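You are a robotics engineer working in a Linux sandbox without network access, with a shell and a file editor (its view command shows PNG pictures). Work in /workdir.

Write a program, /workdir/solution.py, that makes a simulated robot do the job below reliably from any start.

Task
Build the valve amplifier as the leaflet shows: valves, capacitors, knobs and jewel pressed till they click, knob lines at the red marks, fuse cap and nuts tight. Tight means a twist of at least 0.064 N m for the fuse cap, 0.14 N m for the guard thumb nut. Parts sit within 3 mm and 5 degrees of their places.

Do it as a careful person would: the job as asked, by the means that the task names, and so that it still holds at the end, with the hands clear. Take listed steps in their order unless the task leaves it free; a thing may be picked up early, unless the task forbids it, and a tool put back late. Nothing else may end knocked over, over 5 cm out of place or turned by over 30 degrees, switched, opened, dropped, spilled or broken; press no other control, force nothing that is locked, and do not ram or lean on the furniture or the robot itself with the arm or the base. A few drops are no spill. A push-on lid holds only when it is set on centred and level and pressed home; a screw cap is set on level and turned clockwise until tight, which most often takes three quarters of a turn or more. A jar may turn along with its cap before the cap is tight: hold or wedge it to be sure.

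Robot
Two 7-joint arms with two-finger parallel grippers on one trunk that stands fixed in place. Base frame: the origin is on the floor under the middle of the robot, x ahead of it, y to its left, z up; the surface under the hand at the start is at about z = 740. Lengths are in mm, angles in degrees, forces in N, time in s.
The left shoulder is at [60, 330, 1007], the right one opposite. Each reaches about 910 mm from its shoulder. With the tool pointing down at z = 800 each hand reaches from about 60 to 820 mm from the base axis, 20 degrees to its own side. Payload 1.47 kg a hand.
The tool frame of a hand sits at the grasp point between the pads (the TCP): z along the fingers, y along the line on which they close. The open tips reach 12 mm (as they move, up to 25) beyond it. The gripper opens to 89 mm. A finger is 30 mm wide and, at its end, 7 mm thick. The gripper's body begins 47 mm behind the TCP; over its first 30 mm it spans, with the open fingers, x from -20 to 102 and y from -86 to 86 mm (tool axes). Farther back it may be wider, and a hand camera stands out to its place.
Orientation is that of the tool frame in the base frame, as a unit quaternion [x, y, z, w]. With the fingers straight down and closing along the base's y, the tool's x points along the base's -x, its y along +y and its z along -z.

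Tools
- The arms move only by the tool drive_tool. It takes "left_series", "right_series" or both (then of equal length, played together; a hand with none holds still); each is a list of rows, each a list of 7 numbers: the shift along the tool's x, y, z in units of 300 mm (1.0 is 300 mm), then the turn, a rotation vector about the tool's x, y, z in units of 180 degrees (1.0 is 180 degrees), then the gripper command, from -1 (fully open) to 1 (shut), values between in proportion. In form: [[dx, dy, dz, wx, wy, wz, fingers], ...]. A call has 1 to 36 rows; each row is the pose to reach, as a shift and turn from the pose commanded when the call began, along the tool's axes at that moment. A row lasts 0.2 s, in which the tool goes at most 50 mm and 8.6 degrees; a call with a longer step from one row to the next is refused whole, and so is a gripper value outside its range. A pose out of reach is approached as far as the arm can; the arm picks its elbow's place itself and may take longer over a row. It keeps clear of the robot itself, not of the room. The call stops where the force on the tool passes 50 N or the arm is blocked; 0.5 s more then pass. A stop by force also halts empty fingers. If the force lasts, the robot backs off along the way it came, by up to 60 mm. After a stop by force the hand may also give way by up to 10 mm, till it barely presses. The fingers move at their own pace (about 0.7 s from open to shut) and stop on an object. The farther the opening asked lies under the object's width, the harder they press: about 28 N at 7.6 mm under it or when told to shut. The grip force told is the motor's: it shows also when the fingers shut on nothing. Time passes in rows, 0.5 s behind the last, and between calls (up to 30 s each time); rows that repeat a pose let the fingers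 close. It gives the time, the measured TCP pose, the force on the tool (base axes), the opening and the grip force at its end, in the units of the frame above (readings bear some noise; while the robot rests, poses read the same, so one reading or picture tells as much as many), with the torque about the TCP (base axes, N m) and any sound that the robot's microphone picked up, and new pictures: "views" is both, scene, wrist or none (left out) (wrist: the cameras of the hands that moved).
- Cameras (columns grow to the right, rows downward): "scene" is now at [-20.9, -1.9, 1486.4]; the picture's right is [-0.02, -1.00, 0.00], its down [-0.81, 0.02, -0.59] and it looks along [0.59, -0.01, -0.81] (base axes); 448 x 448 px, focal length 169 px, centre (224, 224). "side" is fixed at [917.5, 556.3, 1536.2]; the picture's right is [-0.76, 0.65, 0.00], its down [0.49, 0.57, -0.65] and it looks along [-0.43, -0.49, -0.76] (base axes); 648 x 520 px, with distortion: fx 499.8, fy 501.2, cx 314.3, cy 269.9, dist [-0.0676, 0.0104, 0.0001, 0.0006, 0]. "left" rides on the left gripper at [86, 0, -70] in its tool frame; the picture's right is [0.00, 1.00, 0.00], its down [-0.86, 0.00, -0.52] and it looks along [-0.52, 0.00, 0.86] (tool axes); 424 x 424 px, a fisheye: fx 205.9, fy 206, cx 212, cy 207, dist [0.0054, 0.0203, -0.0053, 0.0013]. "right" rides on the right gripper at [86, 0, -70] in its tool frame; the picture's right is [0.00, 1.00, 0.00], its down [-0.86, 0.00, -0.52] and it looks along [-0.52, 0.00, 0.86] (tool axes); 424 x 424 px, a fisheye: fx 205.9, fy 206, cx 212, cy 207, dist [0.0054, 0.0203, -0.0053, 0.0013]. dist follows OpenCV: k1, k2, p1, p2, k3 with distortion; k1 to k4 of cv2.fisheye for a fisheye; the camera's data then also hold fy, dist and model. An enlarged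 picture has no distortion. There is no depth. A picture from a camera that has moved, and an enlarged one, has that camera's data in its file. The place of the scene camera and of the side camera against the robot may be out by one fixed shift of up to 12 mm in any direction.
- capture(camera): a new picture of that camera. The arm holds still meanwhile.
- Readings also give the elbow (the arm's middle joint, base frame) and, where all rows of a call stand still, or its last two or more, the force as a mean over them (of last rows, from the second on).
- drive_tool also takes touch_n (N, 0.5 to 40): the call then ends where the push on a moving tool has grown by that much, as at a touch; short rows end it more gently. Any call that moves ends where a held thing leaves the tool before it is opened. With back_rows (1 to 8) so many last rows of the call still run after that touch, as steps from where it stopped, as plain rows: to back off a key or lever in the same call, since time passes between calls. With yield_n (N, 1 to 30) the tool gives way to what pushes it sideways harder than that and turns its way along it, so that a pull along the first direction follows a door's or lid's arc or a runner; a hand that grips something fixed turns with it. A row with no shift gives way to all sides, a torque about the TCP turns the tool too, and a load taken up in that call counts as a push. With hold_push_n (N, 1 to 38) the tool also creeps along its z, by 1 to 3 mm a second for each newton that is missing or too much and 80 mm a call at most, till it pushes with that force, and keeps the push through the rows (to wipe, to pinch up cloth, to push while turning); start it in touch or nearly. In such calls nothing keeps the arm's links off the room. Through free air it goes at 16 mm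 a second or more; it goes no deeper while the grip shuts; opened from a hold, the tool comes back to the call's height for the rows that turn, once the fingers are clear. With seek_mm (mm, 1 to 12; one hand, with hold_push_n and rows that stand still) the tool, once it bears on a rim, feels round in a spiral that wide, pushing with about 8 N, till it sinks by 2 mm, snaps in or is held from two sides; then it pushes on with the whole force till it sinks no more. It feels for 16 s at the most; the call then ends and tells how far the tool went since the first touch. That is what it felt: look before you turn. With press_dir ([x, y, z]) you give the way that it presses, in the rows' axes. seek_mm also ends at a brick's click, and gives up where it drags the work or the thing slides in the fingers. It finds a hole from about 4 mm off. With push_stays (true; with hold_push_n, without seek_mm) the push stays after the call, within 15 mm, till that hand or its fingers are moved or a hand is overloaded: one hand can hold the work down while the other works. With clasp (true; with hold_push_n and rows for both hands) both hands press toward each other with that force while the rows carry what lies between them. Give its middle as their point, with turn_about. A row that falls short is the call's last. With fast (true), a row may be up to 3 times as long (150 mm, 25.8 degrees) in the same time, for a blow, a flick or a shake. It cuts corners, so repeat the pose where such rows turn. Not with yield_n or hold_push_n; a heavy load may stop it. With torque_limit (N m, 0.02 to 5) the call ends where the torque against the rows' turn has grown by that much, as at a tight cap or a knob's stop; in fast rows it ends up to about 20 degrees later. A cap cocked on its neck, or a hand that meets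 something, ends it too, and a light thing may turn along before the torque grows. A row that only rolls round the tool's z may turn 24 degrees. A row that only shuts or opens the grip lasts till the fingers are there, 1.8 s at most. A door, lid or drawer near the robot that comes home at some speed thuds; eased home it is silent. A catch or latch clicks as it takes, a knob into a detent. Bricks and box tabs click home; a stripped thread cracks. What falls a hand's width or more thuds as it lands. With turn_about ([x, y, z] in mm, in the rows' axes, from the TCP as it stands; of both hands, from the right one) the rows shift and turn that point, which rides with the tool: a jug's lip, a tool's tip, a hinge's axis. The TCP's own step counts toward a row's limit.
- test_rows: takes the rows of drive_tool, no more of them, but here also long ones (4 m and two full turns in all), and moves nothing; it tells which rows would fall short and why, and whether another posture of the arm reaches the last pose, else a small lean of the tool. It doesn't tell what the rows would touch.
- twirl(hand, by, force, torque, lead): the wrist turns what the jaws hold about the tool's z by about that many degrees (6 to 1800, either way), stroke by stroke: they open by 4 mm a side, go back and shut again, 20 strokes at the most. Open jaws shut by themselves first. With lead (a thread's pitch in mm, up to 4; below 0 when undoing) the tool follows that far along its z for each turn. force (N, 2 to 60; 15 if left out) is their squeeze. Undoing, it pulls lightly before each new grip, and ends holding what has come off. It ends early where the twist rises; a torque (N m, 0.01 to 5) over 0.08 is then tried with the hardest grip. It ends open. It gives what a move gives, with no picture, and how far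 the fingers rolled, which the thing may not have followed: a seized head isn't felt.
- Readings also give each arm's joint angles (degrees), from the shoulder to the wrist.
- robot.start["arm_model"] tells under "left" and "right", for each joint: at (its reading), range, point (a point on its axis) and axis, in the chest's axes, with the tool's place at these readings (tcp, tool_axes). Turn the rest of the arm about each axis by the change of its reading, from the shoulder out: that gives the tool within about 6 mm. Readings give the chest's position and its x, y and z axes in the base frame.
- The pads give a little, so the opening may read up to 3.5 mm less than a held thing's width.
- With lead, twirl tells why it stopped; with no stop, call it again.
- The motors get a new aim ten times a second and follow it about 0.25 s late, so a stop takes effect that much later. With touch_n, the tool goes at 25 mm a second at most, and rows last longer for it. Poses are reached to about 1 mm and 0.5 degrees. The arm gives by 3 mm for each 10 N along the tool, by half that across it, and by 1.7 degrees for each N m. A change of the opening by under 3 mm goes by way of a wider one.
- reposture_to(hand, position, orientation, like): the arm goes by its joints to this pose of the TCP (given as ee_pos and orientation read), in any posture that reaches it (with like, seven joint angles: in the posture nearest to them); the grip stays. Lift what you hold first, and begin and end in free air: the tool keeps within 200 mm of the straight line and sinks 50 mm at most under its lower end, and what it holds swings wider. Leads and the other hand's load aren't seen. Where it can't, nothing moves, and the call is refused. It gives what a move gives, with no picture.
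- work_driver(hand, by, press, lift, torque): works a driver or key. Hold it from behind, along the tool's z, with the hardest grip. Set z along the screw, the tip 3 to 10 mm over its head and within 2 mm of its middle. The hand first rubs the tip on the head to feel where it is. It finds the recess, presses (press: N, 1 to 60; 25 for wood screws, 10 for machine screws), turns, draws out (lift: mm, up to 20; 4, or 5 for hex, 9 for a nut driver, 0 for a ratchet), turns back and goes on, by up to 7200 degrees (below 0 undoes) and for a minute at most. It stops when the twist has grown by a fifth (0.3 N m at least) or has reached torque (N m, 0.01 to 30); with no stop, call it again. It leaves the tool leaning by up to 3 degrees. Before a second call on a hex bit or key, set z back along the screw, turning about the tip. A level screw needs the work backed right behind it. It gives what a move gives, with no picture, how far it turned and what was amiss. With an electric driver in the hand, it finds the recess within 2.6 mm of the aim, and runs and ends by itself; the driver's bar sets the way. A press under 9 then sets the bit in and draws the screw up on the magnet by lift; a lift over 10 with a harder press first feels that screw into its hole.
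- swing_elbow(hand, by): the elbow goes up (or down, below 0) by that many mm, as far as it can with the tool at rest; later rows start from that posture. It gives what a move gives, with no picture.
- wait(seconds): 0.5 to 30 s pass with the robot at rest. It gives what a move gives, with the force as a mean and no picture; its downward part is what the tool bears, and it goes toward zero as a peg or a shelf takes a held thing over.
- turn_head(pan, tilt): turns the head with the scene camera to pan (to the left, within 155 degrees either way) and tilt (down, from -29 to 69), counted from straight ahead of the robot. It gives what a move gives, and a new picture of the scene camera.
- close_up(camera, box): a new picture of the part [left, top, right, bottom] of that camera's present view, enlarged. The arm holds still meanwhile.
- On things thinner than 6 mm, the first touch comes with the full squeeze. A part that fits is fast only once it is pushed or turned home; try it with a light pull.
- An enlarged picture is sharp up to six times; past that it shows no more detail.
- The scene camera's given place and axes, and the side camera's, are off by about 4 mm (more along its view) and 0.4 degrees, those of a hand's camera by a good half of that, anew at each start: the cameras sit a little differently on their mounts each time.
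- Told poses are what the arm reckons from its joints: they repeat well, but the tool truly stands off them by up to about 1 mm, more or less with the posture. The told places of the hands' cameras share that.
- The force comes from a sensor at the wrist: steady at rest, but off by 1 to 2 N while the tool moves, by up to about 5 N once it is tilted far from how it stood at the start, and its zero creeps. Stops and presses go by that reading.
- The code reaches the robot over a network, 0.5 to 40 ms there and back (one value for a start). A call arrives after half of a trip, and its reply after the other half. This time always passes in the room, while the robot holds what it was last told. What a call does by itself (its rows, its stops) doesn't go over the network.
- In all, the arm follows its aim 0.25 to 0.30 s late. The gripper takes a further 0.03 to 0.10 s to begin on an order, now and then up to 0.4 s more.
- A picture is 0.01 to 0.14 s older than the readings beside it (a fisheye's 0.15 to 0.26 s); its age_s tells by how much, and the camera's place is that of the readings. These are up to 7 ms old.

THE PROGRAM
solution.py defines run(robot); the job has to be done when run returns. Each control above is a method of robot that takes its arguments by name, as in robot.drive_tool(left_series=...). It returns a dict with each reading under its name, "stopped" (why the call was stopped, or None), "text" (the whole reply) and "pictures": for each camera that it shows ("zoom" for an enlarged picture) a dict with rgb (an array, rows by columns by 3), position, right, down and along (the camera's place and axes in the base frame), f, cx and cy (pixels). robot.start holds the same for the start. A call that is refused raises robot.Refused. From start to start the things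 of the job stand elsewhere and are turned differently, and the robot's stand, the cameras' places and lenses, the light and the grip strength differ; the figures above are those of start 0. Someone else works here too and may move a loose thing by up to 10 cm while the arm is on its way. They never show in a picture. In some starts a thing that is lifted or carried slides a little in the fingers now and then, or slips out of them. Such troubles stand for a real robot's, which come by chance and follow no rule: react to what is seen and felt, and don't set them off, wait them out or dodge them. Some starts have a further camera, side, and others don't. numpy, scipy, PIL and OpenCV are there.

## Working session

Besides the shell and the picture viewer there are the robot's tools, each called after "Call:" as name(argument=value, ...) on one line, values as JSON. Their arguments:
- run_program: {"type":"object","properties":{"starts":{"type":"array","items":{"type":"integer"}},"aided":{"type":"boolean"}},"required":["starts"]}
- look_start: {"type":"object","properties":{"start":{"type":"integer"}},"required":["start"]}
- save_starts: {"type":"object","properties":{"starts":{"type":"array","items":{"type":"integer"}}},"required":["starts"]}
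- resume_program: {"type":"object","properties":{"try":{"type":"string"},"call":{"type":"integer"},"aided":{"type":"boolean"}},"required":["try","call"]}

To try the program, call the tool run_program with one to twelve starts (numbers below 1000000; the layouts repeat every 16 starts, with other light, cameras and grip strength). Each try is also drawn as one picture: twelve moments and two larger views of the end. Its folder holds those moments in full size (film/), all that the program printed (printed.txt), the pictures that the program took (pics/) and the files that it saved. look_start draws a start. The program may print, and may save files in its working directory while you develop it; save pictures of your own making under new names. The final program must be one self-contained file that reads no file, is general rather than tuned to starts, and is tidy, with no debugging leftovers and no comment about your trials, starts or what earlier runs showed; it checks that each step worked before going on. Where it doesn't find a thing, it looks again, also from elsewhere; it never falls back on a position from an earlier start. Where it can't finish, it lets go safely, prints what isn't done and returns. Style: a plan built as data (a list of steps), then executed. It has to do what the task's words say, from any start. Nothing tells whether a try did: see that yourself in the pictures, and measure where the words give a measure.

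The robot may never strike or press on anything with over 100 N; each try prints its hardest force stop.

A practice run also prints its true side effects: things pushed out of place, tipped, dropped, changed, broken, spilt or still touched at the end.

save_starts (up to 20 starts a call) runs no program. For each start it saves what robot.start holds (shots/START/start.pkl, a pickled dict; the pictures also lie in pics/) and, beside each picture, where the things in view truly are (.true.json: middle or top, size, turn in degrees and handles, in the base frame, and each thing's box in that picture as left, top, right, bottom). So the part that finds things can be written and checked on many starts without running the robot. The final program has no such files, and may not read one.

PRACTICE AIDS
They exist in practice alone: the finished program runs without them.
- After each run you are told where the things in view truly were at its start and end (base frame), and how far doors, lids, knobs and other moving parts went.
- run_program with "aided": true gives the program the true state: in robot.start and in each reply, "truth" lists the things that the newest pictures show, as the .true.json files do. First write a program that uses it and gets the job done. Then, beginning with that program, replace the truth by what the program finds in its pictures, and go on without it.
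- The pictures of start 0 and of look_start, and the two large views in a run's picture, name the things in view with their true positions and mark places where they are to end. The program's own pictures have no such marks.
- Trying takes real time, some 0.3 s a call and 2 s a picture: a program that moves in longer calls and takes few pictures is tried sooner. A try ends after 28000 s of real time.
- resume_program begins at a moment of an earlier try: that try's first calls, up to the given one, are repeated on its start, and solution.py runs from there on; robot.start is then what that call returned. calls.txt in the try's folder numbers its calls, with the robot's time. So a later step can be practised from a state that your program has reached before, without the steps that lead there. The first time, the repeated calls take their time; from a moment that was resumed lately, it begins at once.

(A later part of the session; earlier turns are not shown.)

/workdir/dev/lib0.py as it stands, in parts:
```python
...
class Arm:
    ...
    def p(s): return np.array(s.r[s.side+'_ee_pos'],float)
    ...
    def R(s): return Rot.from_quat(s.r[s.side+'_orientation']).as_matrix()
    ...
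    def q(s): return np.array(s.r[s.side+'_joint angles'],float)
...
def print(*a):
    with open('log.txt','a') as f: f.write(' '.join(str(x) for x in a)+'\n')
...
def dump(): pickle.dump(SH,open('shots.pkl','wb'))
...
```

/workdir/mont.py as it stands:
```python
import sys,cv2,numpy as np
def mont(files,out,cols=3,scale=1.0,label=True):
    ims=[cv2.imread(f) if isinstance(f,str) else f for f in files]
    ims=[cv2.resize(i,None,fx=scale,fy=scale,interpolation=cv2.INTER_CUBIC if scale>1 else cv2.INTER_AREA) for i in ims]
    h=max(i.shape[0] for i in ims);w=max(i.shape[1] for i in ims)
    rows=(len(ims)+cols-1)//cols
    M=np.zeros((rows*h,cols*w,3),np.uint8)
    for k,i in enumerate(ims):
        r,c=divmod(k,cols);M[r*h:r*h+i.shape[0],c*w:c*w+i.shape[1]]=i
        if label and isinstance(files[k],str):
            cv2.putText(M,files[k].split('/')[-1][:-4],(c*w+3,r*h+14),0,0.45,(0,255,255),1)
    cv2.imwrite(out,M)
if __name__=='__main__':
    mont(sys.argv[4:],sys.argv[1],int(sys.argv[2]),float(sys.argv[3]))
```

```bash
cd /workdir; D=$(ls -d runs/* | tail -1); ls $D; cut -c1-250 $D/log.txt; ls $D/pics | grep -c png
```

```text
calls.txt
film
film.png
log.txt
pics
printed.txt
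shots.pkl
solution.py
 right t 6.9 p [451.3 -29.7 981.2] err [ 1.01 -1.7  -0.15] rot [ 0.11 -0.    0.11] F [ 0.2 -0.6 -0.1] M [0.09 0.03 0.  ] w 88.8 gf 0.0 q [ 143.   -21.7  -96.1  109.   -22.9   70.1 -125.5] stop None | 
 right t 11.4 p [464.9  -3.7 981.3] err [ 0.25 -0.56 -0.05] rot [-0.04  0.16 -0.26] F [-0.1  0.   0.4] M [-0.01 -0.01  0.  ] w 88.8 gf 0.1 q [ 160.6  -20.  -113.3  102.6  -19.4   70.5  -67. ] stop None | 
 right t 15.2 p [493.5  -3.2 981. ] err [ 0.15 -0.06 -0.35] rot [0.03 0.41 0.  ] F [-0.1 -0.4  0.1] M [ 0.05 -0.01  0.  ] w 88.8 gf 0.1 q [ 163.6  -26.7 -114.8   96.4  -24.9   73.5   -6.1] stop None | 
 right t 19.0 p [507.7 -28.4 981.2] err [-0.01 -0.4  -0.15] rot [-0.11  0.11  0.11] F [0.3 0.1 0.4] M [-0.02  0.05  0.  ] w 88.8 gf 0.0 q [ 161.7  -24.  -117.4   97.6  -22.3   72.3   49.2] stop None | 
 right t 22.8 p [493.3 -53.  981.5] err [-0.05 -0.14  0.15] rot [-0.1   0.06  0.16] F [ 0.2 -0.2 -0.1] M [0.03 0.04 0.  ] w 88.8 gf 0.1 q [ 155.2  -16.4 -116.1  104.4  -15.8   69.1  103.8] stop None | 
 right t 27.9 p [493.6  -3.2 980.8] err [ 0.25 -0.06 -0.55] rot [-0.16  0.04 -0.1 ] F [-0.3 -0.2  0. ] M [ 0.02 -0.04  0.  ] w 88.8 gf 0.2 q [ 157.1  -38.7 -100.    95.3  -38.8   79.8    2.7] stop None | 
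 right t 31.9 p [507.3 -77.7 974.8] err [-0.18 -0.37 -0.29] rot [ 0.09  0.07 -0.27] F [-0.4  0.1 -0.4] M [ 0.   -0.05 -0.03] w 88.8 gf 0.1 q [133.4 -63.5 -82.6 102.7 -40.3  79.2 -63.8] stop None | 
 left t 44.3 p [450.5 -27.3 981.9] err [0.21 0.7  0.55] rot [-0.   -0.11  0.  ] F [ 0.2 -0.2 -0.3] M [0.02 0.02 0.  ] w 88.8 gf 0.0 q [  59.4   11.4  -18.6  101.1    3.8   68.1 -140.2] stop None | 
 left t 48.1 p [464.4 -52.5 982.1] err [-0.25  0.36  0.75] rot [-0.  0.  0.] F [ 0.1 -0.1  0. ] M [0.01 0.   0.  ] w 88.8 gf 0.1 q [ 62.   17.3 -21.7  93.7   6.7  70.3 -81.1] stop None | 
 left t 52.7 p [493.1 -52.8 981.7] err [-0.25  0.06  0.35] rot [-0.1   0.06 -0.  ] F [-0.1  0.   0. ] M [ 0.01 -0.02  0.  ] w 88.8 gf 0.1 q [ 66.1  23.2 -30.8  87.5  12.4  72.6 -26.3] stop None | 
 left t 56.5 p [508.1 -28.2 981. ] err [ 0.39 -0.2  -0.35] rot [-0.11 -0.23 -0.  ] F [-0.2  0.2 -0.1] M [-0.03 -0.02 -0.01] w 88.8 gf 0.1 q [ 71.9  24.5 -41.5  89.   16.7  72.7  27.9] stop None | 
 left t 60.4 p [493.4  -3.1 981.3] err [ 0.05  0.04 -0.05] rot [-0.2  -0.11  0.  ] F [-0.2  0.1  0. ] M [-0.02 -0.03  0.  ] w 88.8 gf 0.1 q [ 84.2  22.4 -55.6  96.4  19.5  71.4  84.3] stop None | 
 left t 65.6 p [493.8 -52.9 981.3] err [ 0.45 -0.04 -0.05] rot [-0.04  0.16 -0.  ] F [-0.1  0.2  0. ] M [-0.03 -0.02  0.  ] w 88.8 gf 0.0 q [ 66.9  23.7 -32.   87.2  13.1  72.9 -26.8] stop None | 
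 left t 69.5 p [507.5  21.  975. ] err [ 0.02 -0.33 -0.09] rot [-0.29 -0.08  0.16] F [-0.2  0.2  0.2] M [-0.02 -0.03  0.02] w 88.8 gf 0.0 q [  45.1   16.   -23.3   98.9   32.9   72.7 -109.2] stop None | 
91
```

```bash
cd /workdir; python3 - <<'EOF'
import pickle,cv2,numpy as np
from mont import mont
S=pickle.load(open('runs/004_start0/shots.pkl','rb'))
ims=[p['rgb'][:,:,::-1].copy() for p in S if p['tag']!='chassis']
ims=[ims[i] for i in (0,1,2,3,5,7,9,10,11,12,13,14)]
mont(ims,'v/a.png',4,0.9)
EOF
```

```text
(no output)
```

View /workdir/v/a.png

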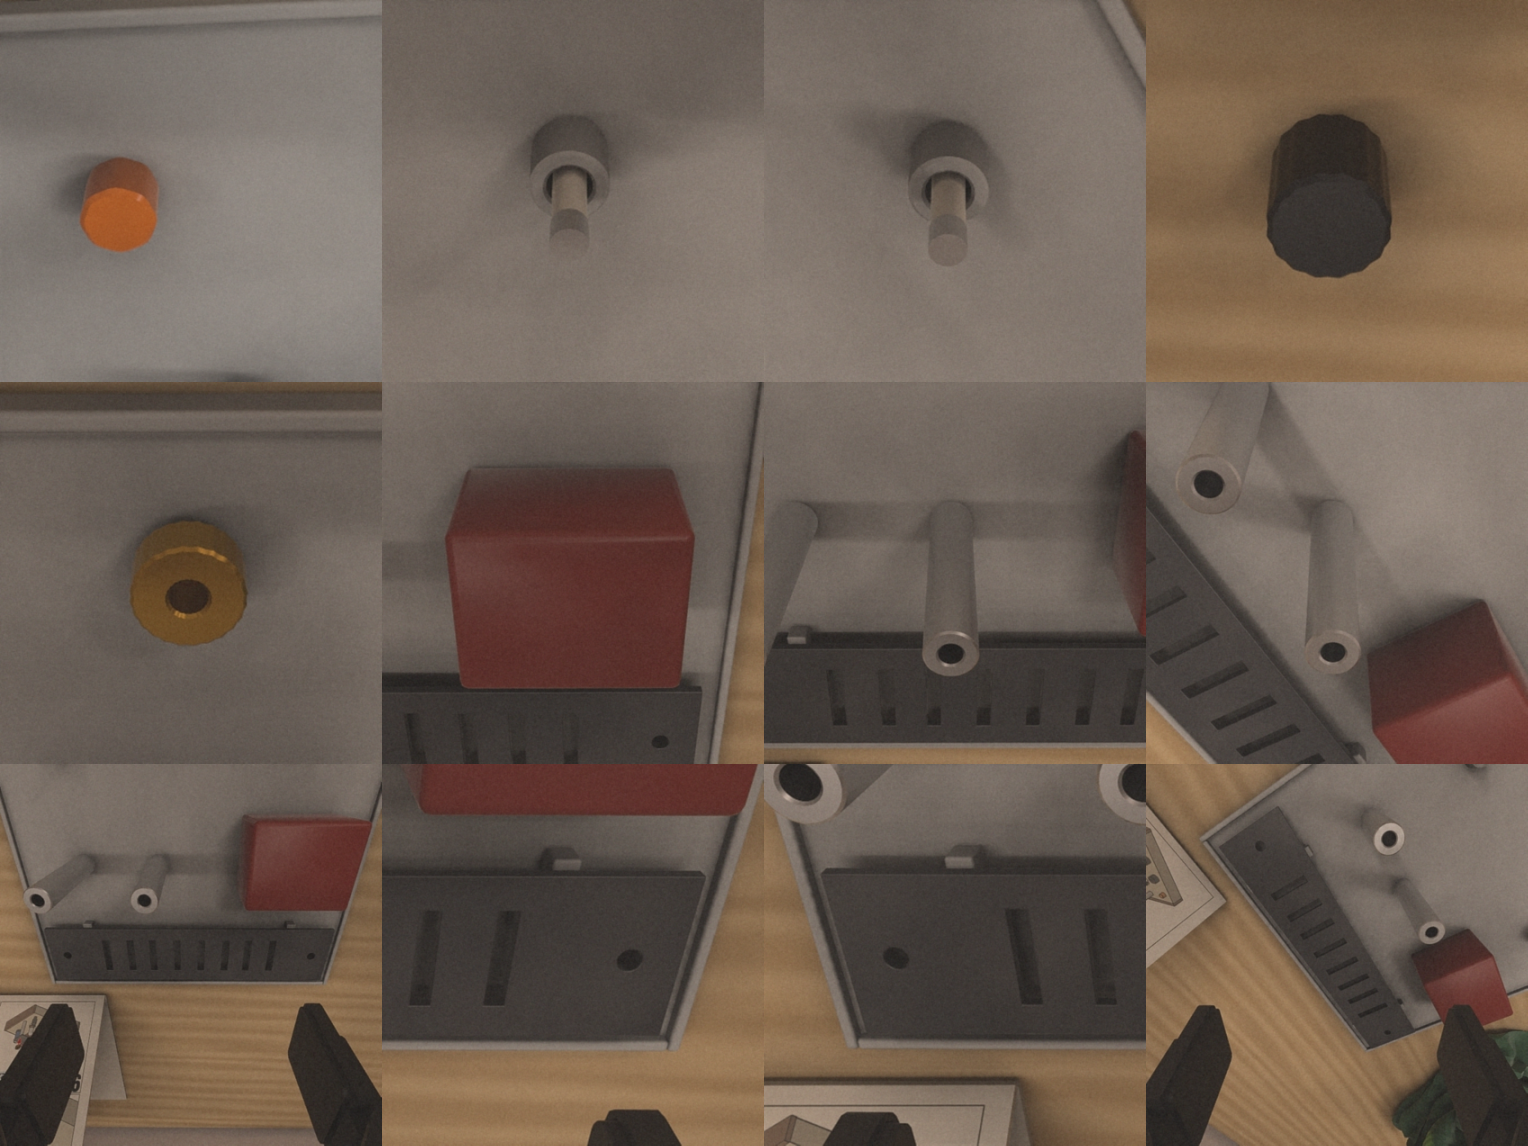

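```bash
cd /workdir; python3 - <<'EOF'
import pickle,cv2,numpy as np
from scipy.spatial.transform import Rotation as Rot
np.set_printoptions(precision=3,suppress=True,linewidth=200)
from mont import mont
S=pickle.load(open('runs/004_start0/shots.pkl','rb'))
for p in S[:70:9]:
    C=np.array([p['right'],p['down'],p['along']]).T
    print(p['side'],p['R'].T@(p['position']-p['p']),(p['R'].T@C)[:,2],(p['R'].T@C)[:,0])
for s in range(0,16,3):
    d=pickle.load(open(f'shots/{s}/start.pkl','rb'))
    for side in('left','right'):
        p=d['pictures'][side];R=Rot.from_quat(d[side+'_orientation']).as_matrix();C=np.array([p['right'],p['down'],p['along']]).T
        print(s,side,R.T@(p['position']-d[side+'_ee_pos']),(R.T@C)[:,2],(R.T@C)[:,0])
Rc=Rot.from_euler('z',29,degrees=True).as_matrix();o=np.array([479,-28,740.])
def ortho(p,z,res=4):
    xs=np.arange(-150,150,1/res);ys=np.arange(105,-105,-1/res)
    X,Y=np.meshgrid(xs,ys);P=np.stack([X,Y,np.full_like(X,z)],-1)@Rc.T+o
    C=np.array([p['right'],p['down'],p['along']]).T;v=(P-p['position'])@C
    u=(p['cx']+p['f']*v[...,0]/v[...,2]-.5).astype(np.float32);w=(p['cy']+p['f']*v[...,1]/v[...,2]-.5).astype(np.float32)
    im=cv2.remap(p['rgb'],u,w,cv2.INTER_LINEAR).astype(np.float32);im[(u<1)|(w<1)|(u>422)|(w>422)]=np.nan
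    return im
A=np.stack([ortho(p,45) for p in S if p['tag']=='chassis' and p['f']>500 and p['side']=='right'])
M=np.nan_to_num(np.nanmedian(A,0))
M=np.clip(M*1.3,0,255).astype(np.uint8)[:,:,::-1].copy()
for x in range(-140,141,20): cv2.putText(M,str(x),((x+150)*4-10,12),0,0.4,(0,255,255),1);cv2.line(M,((x+150)*4,15),((x+150)*4,25),(0,255,255))
for y in range(-100,101,20): cv2.putText(M,str(y),(0,(105-y)*4+4),0,0.4,(0,255,255),1)
cv2.imwrite('v/a.png',M)
EOF
```

```text
right [ 85.899   0.813 -70.399] [-0.518 -0.001  0.856] [-0.001  1.     0.001]
right [ 86.887   0.017 -69.737] [-0.518 -0.     0.856] [0. 1. 0.]
right [ 85.361  -0.489 -70.272] [-0.515 -0.001  0.857] [-0.001  1.     0.001]
right [ 86.059  -0.703 -70.136] [-0.517  0.001  0.856] [-0.     1.    -0.001]
left [ 85.758  -0.6   -70.972] [-0.518  0.001  0.856] [-0.     1.    -0.001]
left [ 86.169   0.251 -71.2  ] [-0.518 -0.001  0.855] [-0.     1.     0.001]
left [ 84.886   0.343 -71.26 ] [-0.516 -0.     0.856] [-0.001  1.    -0.   ]
left [ 85.443   0.71  -71.461] [-0.515 -0.     0.857] [-0.  1.  0.]
0 left [ 86.158  -0.158 -71.273] [-0.518 -0.001  0.856] [0.    1.    0.001]
0 right [ 85.959   0.612 -69.971] [-0.517 -0.     0.856] [-0.001  1.     0.   ]
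3 left [ 86.501   0.627 -71.2  ] [-0.519  0.002  0.855] [ 0.002  1.    -0.001]
3 right [ 84.699   0.769 -69.8  ] [-0.518  0.002  0.855] [ 0.     1.    -0.002]
6 left [ 86.4  -0.3 -71.1] [-0.517 -0.001  0.856] [0.002 1.    0.002]
6 right [ 85.86    1.    -70.072] [-0.517 -0.002  0.856] [0.001 1.    0.002]
9 left [ 86.599   0.373 -71.4  ] [-0.517  0.001  0.856] [-0.001  1.    -0.001]
9 right [ 84.738   0.669 -69.731] [-0.517  0.001  0.856] [-0.001  1.    -0.002]
12 left [ 84.6   0.4 -71.5] [-0.517  0.002  0.856] [ 0.     1.    -0.002]
12 right [ 85.802  -0.928 -70.1  ] [-0.518  0.001  0.856] [-0.001  1.    -0.002]
15 left [ 85.198   0.97  -71.4  ] [-0.517  0.001  0.856] [-0.001  1.    -0.002]
15 right [ 84.8  -0.5 -70.1] [-0.516  0.001  0.857] [ 0.001  1.    -0.001]<stdin>:23: RuntimeWarning: All-NaN slice encountered
```

View /workdir/v/a.png

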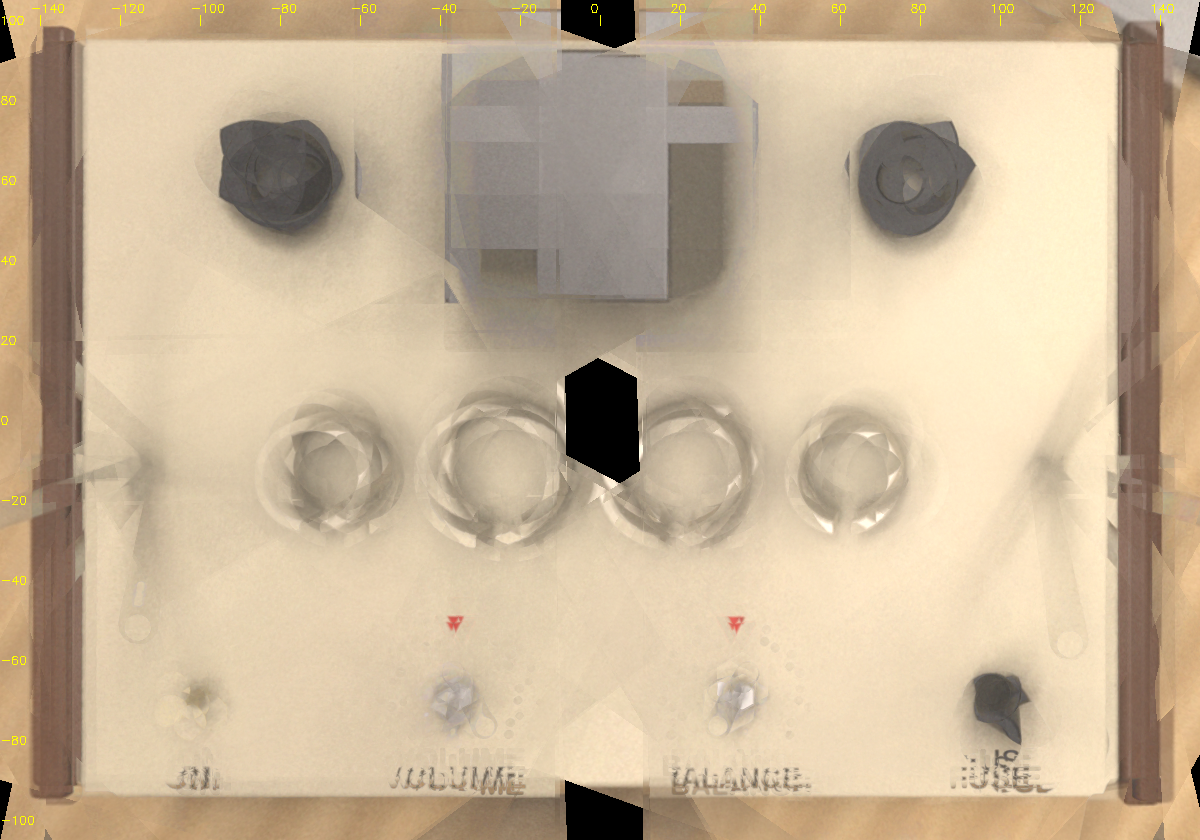

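```bash
cd /workdir; python3 - <<'EOF'
import pickle,cv2,numpy as np
from scipy.spatial.transform import Rotation as Rot
np.set_printoptions(precision=2,suppress=True,linewidth=200)
S=pickle.load(open('runs/004_start0/shots.pkl','rb'))
a=np.radians(31.15)
M=np.array([[0,1,0],[-np.cos(a),0,-np.sin(a)],[-np.sin(a),0,np.cos(a)]]).T
last=None
for i,p in enumerate(S):
    C=np.array([p['right'],p['down'],p['along']]).T
    R=C@M.T
    if last is None or np.any(p['p']!=last) or i<5:
        print(i,p['side'],p['p'],'base res',p['position']-p['p']-R@[86,0,-70],'tool res',R.T@(p['position']-p['p'])-[86,0,-70],np.degrees(Rot.from_matrix(p['R'].T@R).as_rotvec()),p['q'])
    last=p['p']
EOF
```

```text
0 right [451.3 -29.7 981.2] base res [0.13 0.67 0.43] tool res [-0.13  0.67 -0.43] [ 0.06 -0.02  0.04] [ 143.   -21.7  -96.1  109.   -22.9   70.1 -125.5]
1 right [451.3 -29.7 981.2] base res [0.13 0.67 0.43] tool res [-0.13  0.67 -0.43] [ 0.06 -0.02  0.04] [ 143.   -21.7  -96.1  109.   -22.9   70.1 -125.5]
2 right [451.3 -29.7 981.2] base res [0.13 0.67 0.43] tool res [-0.13  0.67 -0.43] [ 0.06 -0.02  0.04] [ 143.   -21.7  -96.1  109.   -22.9   70.1 -125.5]
3 right [451.3 -29.7 981.2] base res [0.13 0.67 0.43] tool res [-0.13  0.67 -0.43] [ 0.06 -0.02  0.04] [ 143.   -21.7  -96.1  109.   -22.9   70.1 -125.5]
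4 right [451.3 -29.7 981.2] base res [0.13 0.67 0.43] tool res [-0.13  0.67 -0.43] [ 0.06 -0.02  0.04] [ 143.   -21.7  -96.1  109.   -22.9   70.1 -125.5]
5 right [464.9  -3.7 981.3] base res [-0.4   0.73 -0.21] tool res [0.84 0.02 0.19] [ 0.03 -0.04 -0.02] [ 160.6  -20.  -113.3  102.6  -19.4   70.5  -67. ]
10 right [493.5  -3.2 981. ] base res [-0.37  0.32 -0.03] tool res [ 0.09 -0.47  0.03] [-0.18  0.07  0.  ] [ 163.6  -26.7 -114.8   96.4  -24.9   73.5   -6.1]
15 right [507.7 -28.4 981.2] base res [-0.46  0.63  0.04] tool res [-0.45 -0.64 -0.05] [0.05 0.15 0.05] [ 161.7  -24.  -117.4   97.6  -22.3   72.3   49.2]
20 right [493.3 -53.  981.5] base res [-0.42  0.94 -0.08] tool res [-1.03 -0.11  0.07] [0.09 0.06 0.02] [ 155.2  -16.4 -116.1  104.4  -15.8   69.1  103.8]
25 right [493.6  -3.2 980.8] base res [-0.47  0.4   0.07] tool res [ 0.11 -0.62 -0.08] [-0.07  0.04 -0.  ] [ 157.1  -38.7 -100.    95.3  -38.8   79.8    2.7]
30 right [507.3 -77.7 974.8] base res [ 0.19  0.15 -0.22] tool res [-0.07  0.23  0.21] [ 0.   -0.07 -0.13] [133.4 -63.5 -82.6 102.7 -40.3  79.2 -63.8]
35 right [ 506.6 -392.8  850.7] base res [0.35 0.58 0.32] tool res [-0.35  0.58 -0.33] [-0.05 -0.11 -0.05] [  96.9  -83.2  -79.2  123.5  -78.3   95.4 -138.3]
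36 left [450.5 -27.3 981.9] base res [ 0.27 -0.55  1.02] tool res [-0.28 -0.55 -1.01] [-0.04 -0.03  0.  ] [  59.4   11.4  -18.6  101.1    3.8   68.1 -140.2]
41 left [464.4 -52.5 982.1] base res [-0.2   0.02  1.3 ] tool res [ 0.08  0.19 -1.3 ] [ 0.04 -0.07  0.01] [ 62.   17.3 -21.7  93.7   6.7  70.3 -81.1]
46 left [493.1 -52.8 981.7] base res [-0.39  0.09  0.79] tool res [-0.26  0.29 -0.79] [ 0.06  0.08 -0.02] [ 66.1  23.2 -30.8  87.5  12.4  72.6 -26.3]
51 left [508.1 -28.2 981. ] base res [-1.03 -0.41  1.16] tool res [-1.04  0.42 -1.15] [-0.02  0.07  0.03] [ 71.9  24.5 -41.5  89.   16.7  72.7  27.9]
56 left [493.4  -3.1 981.3] base res [-0.61 -0.68  1.11] tool res [-0.91 -0.19 -1.1 ] [-0.09  0.04  0.06] [ 84.2  22.4 -55.6  96.4  19.5  71.4  84.3]
61 left [493.8 -52.9 981.3] base res [-0.77  0.01  1.27] tool res [-0.4   0.67 -1.26] [0.01 0.13 0.02] [ 66.9  23.7 -32.   87.2  13.1  72.9 -26.8]
66 left [507.5  21.  975. ] base res [-0.24 -0.07  0.89] tool res [ 0.54  0.17 -0.72] [ 0.05 -0.06 -0.03] [  45.1   16.   -23.3   98.9   32.9   72.7 -109.2]
71 left [528.8 199.7 854.3] base res [-0.23 -0.51  1.58] tool res [ 0.22 -0.5  -1.57] [ 0.07 -0.1   0.02] [ -13.9   13.5   30.5  122.2   -9.4   46.6 -157.5]
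72 left [535.4 188.6 854.6] base res [ 0.06 -0.37  1.44] tool res [ 0.29 -0.23 -1.44] [ 0.17 -0.06  0.05] [ -7.2  14.4  24.7 120.1  -8.1  47.  -97.7]
73 left [407.3 209.5 843.6] base res [-0.21 -0.23  1.18] tool res [ 0.22 -0.22 -1.2 ] [-0.02 -0.11  0.06] [  -6.3   -8.4   25.7  147.8    5.6   40.  -165. ]
74 left [413.1 199.  843.7] base res [-0.37 -0.08  0.92] tool res [ 0.27  0.27 -0.94] [ 0.02 -0.05  0.03] [ -11.    -6.9   31.6  146.     5.7   40.1 -103.9]
75 left [517.3 360.8 845.3] base res [ 0.05 -0.45  1.22] tool res [-0.04 -0.45 -1.23] [-0.02 -0.07 -0.02] [  0.9   8.   -4.8 129.    1.1  43.1 175.2]
76 left [524.2 350.1 845.9] base res [-0.35  0.1   1.2 ] tool res [ 0.09  0.35 -1.2 ] [ 0.14 -0.06 -0.02] [ -11.7    9.2    9.4  127.3   -2.4   44.  -120.6]
77 left [579.4 359.5 897.9] base res [-0.18 -0.28  1.07] tool res [ 0.19 -0.29 -1.08] [ 0.05 -0.08 -0.  ] [  8.2  14.  -12.3 111.5   3.5  55.  174.2]
78 left [596.  330.7 897.5] base res [-0.3  -0.11  1.22] tool res [ 0.24  0.21 -1.21] [ 0.16 -0.    0.03] [ -15.2   17.3   16.6  107.5   -6.1   56.3 -115.9]
79 left [592.2 259.5 906.2] base res [ 0.05 -0.18  1.27] tool res [-0.04 -0.17 -1.27] [ 0.01 -0.06 -0.08] [ -19.    18.4   29.4  106.4  -10.3   58.2 -165.5]
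80 left [606.5 234.7 905.9] base res [-0.17 -0.02  1.28] tool res [ 0.12  0.14 -1.27] [ 0.05 -0.02  0.06] [  -9.5   20.9   22.   101.7   -8.8   59.4 -104.4]
81 left [651.6 284.6 908.8] base res [-0.05 -0.29  1.18] tool res [ 0.07 -0.3  -1.19] [ 0.   -0.13 -0.01] [ -18.1   29.5   28.2   90.3  -14.7   64.2 -166.4]
84 left [675.8 241.8 909.2] base res [-0.05 -0.1   1.06] tool res [ 0.11 -0.01 -1.06] [0.11 0.02 0.02] [  -5.4   33.9   18.5   81.3  -11.2   66.6 -105.5]
```

```bash
cd /workdir; cat > dev/ba.py <<'EOF'
import pickle,cv2,numpy as np,sys
from scipy.spatial.transform import Rotation as Rot
from scipy.ndimage import map_coordinates
from scipy.optimize import least_squares
np.set_printoptions(precision=2,suppress=True,linewidth=200)
S=[p for p in pickle.load(open('runs/004_start0/shots.pkl','rb')) if p['tag']=='chassis' and p['f']>500]
a=np.radians(31.15)
M=np.array([[0,1,0],[-np.cos(a),0,-np.sin(a)],[-np.sin(a),0,np.cos(a)]]).T
mode=sys.argv[1]
keys={}
for p in S:
    p['C']=np.array([p['right'],p['down'],p['along']]).T;p['Rt']=p['C']@M.T
    p['L']=cv2.GaussianBlur(np.log(p['rgb'].astype(np.float32).mean(2)+10),(0,0),1.0)
    p['k']=keys.setdefault(tuple(p['p']),len(keys))
P0=dict(x=478,y=-28.5,yaw=29,rx=0,ry=0,rz=0,ra=0,rb=0,rc=0,lx=0,ly=0,lz=0,la=0,lb=0,lc=0,
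 capx=78,capy=60,capz=57,capr=15,capi=6,vy=-12,lvx=23,svx=65,vz=55,lvo=18,lvi=14.7,svo=14.5,svi=11,tx=32,ty0=35,ty1=85,tz=88,ky=-70,kx=35,ex=130,ez=47,ey=95,triy=-49,triw=3.2,trit=-54,fx=100,fz=67,fr=7,fi=3.5,px=113,pz=150,pr=3.5,jx=-100,jz=55,jr=4,kz=62,kr=3)
names=list(P0);x=np.array([P0[n] for n in names]+[0]*3*len(keys),float)
def circ(cx,cy,z,r,sg,n=24,a0=0,a1=360):
    t=np.radians(np.linspace(a0,a1,n,endpoint=False));N=np.stack([np.cos(t),np.sin(t),0*t],1)
    return np.array([cx,cy,z])+r*N,np.cross([0,0,1],N),N,np.full(n,sg)
def seg(A,B,out,sg,n=12):
    A,B=np.array(A,float),np.array(B,float);t=np.linspace(0.15,0.85,n)[:,None]
    return A+(B-A)*t,np.tile((B-A)/np.linalg.norm(B-A),(n,1)),np.tile(out,(n,1)),np.full(n,sg)
def model(d):
    E=[];T=[]
    def add(t,e):E.append(e);T.extend([t]*len(e[0]))
    for s in(-1,1):
        add('capo',circ(s*d['capx'],d['capy'],d['capz'],d['capr'],1));add('capi',circ(s*d['capx'],d['capy'],d['capz'],d['capi'],0,16))
        for k in 'ls':
            add(k+'vo',circ(s*d[k+'vx'],d['vy'],d['vz'],d[k+'vo'],-1,24,-70,250));add(k+'vi',circ(s*d[k+'vx'],d['vy'],d['vz'],d[k+'vi'],1,24,-70,250))
        add('cheek',seg([s*d['ex'],-90,45],[s*d['ex'],90,45],[s,0,0],-1,30))
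        kx=s*d['kx'];A,B,C=[kx-d['triw'],d['triy'],45],[kx+d['triw'],d['triy'],45],[kx,d['trit'],45]
        add('tri',seg(A,B,[0,1,0],1,5));add('tri',seg(B,C,[1,-.5,0],1,5));add('tri',seg(C,A,[-1,-.5,0],1,5))
        add('post',circ(s*d['px'],d['vy'],d['pz'],d['pr'],0,12))
        add('shaft',circ(kx,d['ky'],d['kz'],d['kr'],0,12))
        add('tr',seg([s*d['tx'],d['ty0'],d['tz']],[s*d['tx'],d['ty1'],d['tz']],[s,0,0],-1))
    add('tr',seg([-d['tx'],d['ty0'],d['tz']],[d['tx'],d['ty0'],d['tz']],[0,-1,0],-1));add('tr',seg([-d['tx'],d['ty1'],d['tz']],[d['tx'],d['ty1'],d['tz']],[0,1,0],-1))
    add('fo',circ(d['fx'],d['ky'],d['fz'],d['fr'],1,16));add('fi',circ(d['fx'],d['ky'],d['fz'],d['fi'],1,12))
    add('j',circ(d['jx'],d['ky'],d['jz'],d['jr'],-1,12))
    return [np.concatenate([e[i] for e in E]) for i in range(4)]+[np.array(T)]
def cam(p,d,x):
    h=p['side'][0];t=np.array([d[h+k] for k in 'xyz']);w=np.radians([d[h+k] for k in 'abc'])
    base=p['position'] if mode=='cam' else p['p']+p['Rt']@[86,0,-70]
    return base+p['Rt']@t+x[len(names)+3*p['k']:][:3],p['Rt']@Rot.from_rotvec(w).as_matrix()@M
def proj(p,d,x,P):
    c,C=cam(p,d,x);Rc=Rot.from_euler('z',d['yaw'],degrees=True).as_matrix()
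    v=(P@Rc.T+[d['x'],d['y'],740]-c)@C
    return np.stack([p['cx']+p['f']*v[:,0]/v[:,2]-.5,p['cy']+p['f']*v[:,1]/v[:,2]-.5],1)
def match(x,w,use=None):
    d=dict(zip(names,x));P,T,N,sg,tag=model(d);out=[]
    for p in S:
        u=proj(p,d,x,P);t=proj(p,d,x,P+.01*T)-u;n=np.stack([-t[:,1],t[:,0]],1);n/=np.linalg.norm(n,axis=1)[:,None]
        n*=np.sign(((proj(p,d,x,P+.01*N)-u)*n).sum(1))[:,None]
        s=np.arange(-w,w+.1,.5);q=u[:,None]+n[:,None]*s[None,:,None]
        v=map_coordinates(p['L'],[q[...,1],q[...,0]],order=1,mode='nearest');g=np.gradient(v,axis=1)*2
        g=np.where(sg[:,None]==0,abs(g),g*sg[:,None]);k=g.argmax(1);i=np.arange(len(k));kk=np.clip(k,1,len(s)-2)
        den=g[i,kk-1]-2*g[i,kk]+g[i,kk+1];off=s[kk]+.25*(g[i,kk-1]-g[i,kk+1])/np.minimum(den,-1e-9)
        ok=(k==kk)&(g[i,k]>0.015)&(u.min(1)>5)&(u.max(1)<418)
        if use: ok&=np.isin(tag,use)
        out.append((np.where(ok)[0],(u+n*off[:,None])[ok],n[ok]))
    return out,tag
x0=x.copy()
sig=np.array([100,100,100]+[3,3,3,.3,.3,.3]*2+[3]*(len(names)-15)+[0.4]*3*len(keys))
def res(x,m):
    d=dict(zip(names,x));P=model(d)[0]
    return [((proj(p,d,x,P[i])-u)*n).sum(1) for p,(i,u,n) in zip(S,m)]
for it,w in enumerate([16,12,8,6,6,4,4,3,3,2.5]):
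    m,tag=match(x,w,['capo','cheek','tri','fo','lvo','lvi','svo','svi'] if it<2 else None)
    for k in range(4):
        r=np.concatenate(res(x,m));J=np.stack([(np.concatenate(res(x+1e-3*e,m))-r)/1e-3 for e in np.eye(len(x))],1)
        W=1/(1+(r/(w/5))**2)/3
        x=x-np.linalg.solve(J.T@(J*W[:,None])+np.diag(1/sig**2),J.T@(W*r)+(x-x0)/sig**2)
    print(it,len(r),np.median(abs(r)))
print({n:round(float(v),2) for n,v in zip(names,x)});print(x[len(names):].reshape(-1,3).T)
d=dict(zip(names,x));P=model(d)[0];ims=[]
for p in [S[i] for i in (0,5,9,11,14,21)]:
    im=cv2.resize(p['rgb'][:,:,::-1],None,fx=1.3,fy=1.3)
    for u in proj(p,d,x,P): cv2.circle(im,(int((u[0]+.5)*1.3),int((u[1]+.5)*1.3)),1,(0,255,0),-1)
    ims.append(im)
sys.path.insert(0,'.');from mont import mont;mont(ims,'v/a.png',3)
pickle.dump([dict(rgb=p['rgb'],c=cam(p,d,x)[0],C=cam(p,d,x)[1],f=p['f'],cx=p['cx'],cy=p['cy'],pose=(d['x'],d['y'],d['yaw'])) for p in S],open('dev/ba_views.pkl','wb'))
EOF
time python3 dev/ba.py cam; python3 dev/ba.py tcp
```

```text
0 5655 0.5171746614693878
1 5879 0.333667238445831
2 7333 0.33258238875860824
3 7507 0.3191934601545497
4 7525 0.31605543299377337
5 7509 0.29700731471834085
6 7505 0.29747214572034175
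7 7416 0.2844233178549119
8 7377 0.281563650681875
9 7247 0.26575200224126416
{'x': 478.8, 'y': -27.47, 'yaw': 28.98, 'rx': 1.71, 'ry': -0.51, 'rz': -0.19, 'ra': -0.14, 'rb': 0.13, 'rc': -0.08, 'lx': 2.52, 'ly': 0.98, 'lz': 1.63, 'la': -0.15, 'lb': -0.23, 'lc': 0.13, 'capx': 78.06, 'capy': 60.29, 'capz': 54.55, 'capr': 14.03, 'capi': 6.04, 'vy': -11.77, 'lvx': 22.04, 'svx': 64.08, 'vz': 53.46, 'lvo': 17.38, 'lvi': 14.52, 'svo': 13.89, 'svi': 11.01, 'tx': 32.17, 'ty0': 35.17, 'ty1': 85.61, 'tz': 88.58, 'ky': -69.84, 'kx': 35.09, 'ex': 129.46, 'ez': 47.0, 'ey': 95.0, 'triy': -48.95, 'triw': 3.52, 'trit': -55.51, 'fx': 100.12, 'fz': 64.51, 'fr': 7.04, 'fi': 3.85, 'px': 112.18, 'pz': 146.28, 'pr': 2.01, 'jx': -100.1, 'jz': 50.84, 'jr': 3.99, 'kz': 57.9, 'kr': 2.26}
[[-0.23  0.1   0.4   0.62  0.74  0.4   0.33 -1.26 -0.86 -0.2   0.04 -0.51 -0.06  0.48]
 [-0.88 -0.62 -0.2  -0.66 -1.2  -0.33 -1.55  0.69  0.15  0.25  0.83  1.25  0.4   1.86]
 [-0.32  0.    0.11  0.12 -0.04 -0.05 -0.51 -0.53 -0.28  0.11  0.13 -0.09 -0.16 -0.01]]
0 5687 0.47852163601973297
1 5861 0.3200841590549521
2 7321 0.3298567419187235
3 7514 0.3171771394535763
4 7520 0.31399582024133055
5 7510 0.29536930995595423
6 7505 0.29510068278925455
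7 7412 0.27905915568278816
8 7376 0.2778824622143127
9 7245 0.2619712072817283
{'x': 479.15, 'y': -27.58, 'yaw': 28.99, 'rx': 1.63, 'ry': -0.54, 'rz': -0.07, 'ra': -0.14, 'rb': 0.12, 'rc': -0.1, 'lx': 2.26, 'ly': 0.96, 'lz': 0.69, 'la': -0.15, 'lb': -0.24, 'lc': 0.11, 'capx': 78.04, 'capy': 60.27, 'capz': 54.52, 'capr': 14.02, 'capi': 6.04, 'vy': -11.77, 'lvx': 22.03, 'svx': 64.06, 'vz': 53.41, 'lvo': 17.38, 'lvi': 14.51, 'svo': 13.88, 'svi': 11.01, 'tx': 32.17, 'ty0': 35.17, 'ty1': 85.59, 'tz': 88.51, 'ky': -69.82, 'kx': 35.08, 'ex': 129.41, 'ez': 47.0, 'ey': 95.0, 'triy': -48.92, 'triw': 3.52, 'trit': -55.51, 'fx': 100.09, 'fz': 64.46, 'fr': 7.04, 'fi': 3.85, 'px': 112.17, 'pz': 146.18, 'pr': 2.01, 'jx': -100.07, 'jz': 50.8, 'jr': 3.99, 'kz': 57.84, 'kr': 2.25}
[[ 0.14 -0.02  0.42  0.6   0.74  0.34  0.81 -0.92 -0.82 -0.19 -0.37 -0.66 -0.35  0.29]
 [-0.34  0.07  0.09 -0.14 -0.48  0.03 -1.45  0.02 -0.16  0.01  0.43  0.71  0.09  1.11]
 [ 0.06 -0.23  0.05  0.13 -0.08 -0.04 -0.65 -0.54 -0.08 -0.14  0.23 -0.03  0.03  0.03]]
real	0m14.107s
user	0m18.117s
sys	0m0.211s
```

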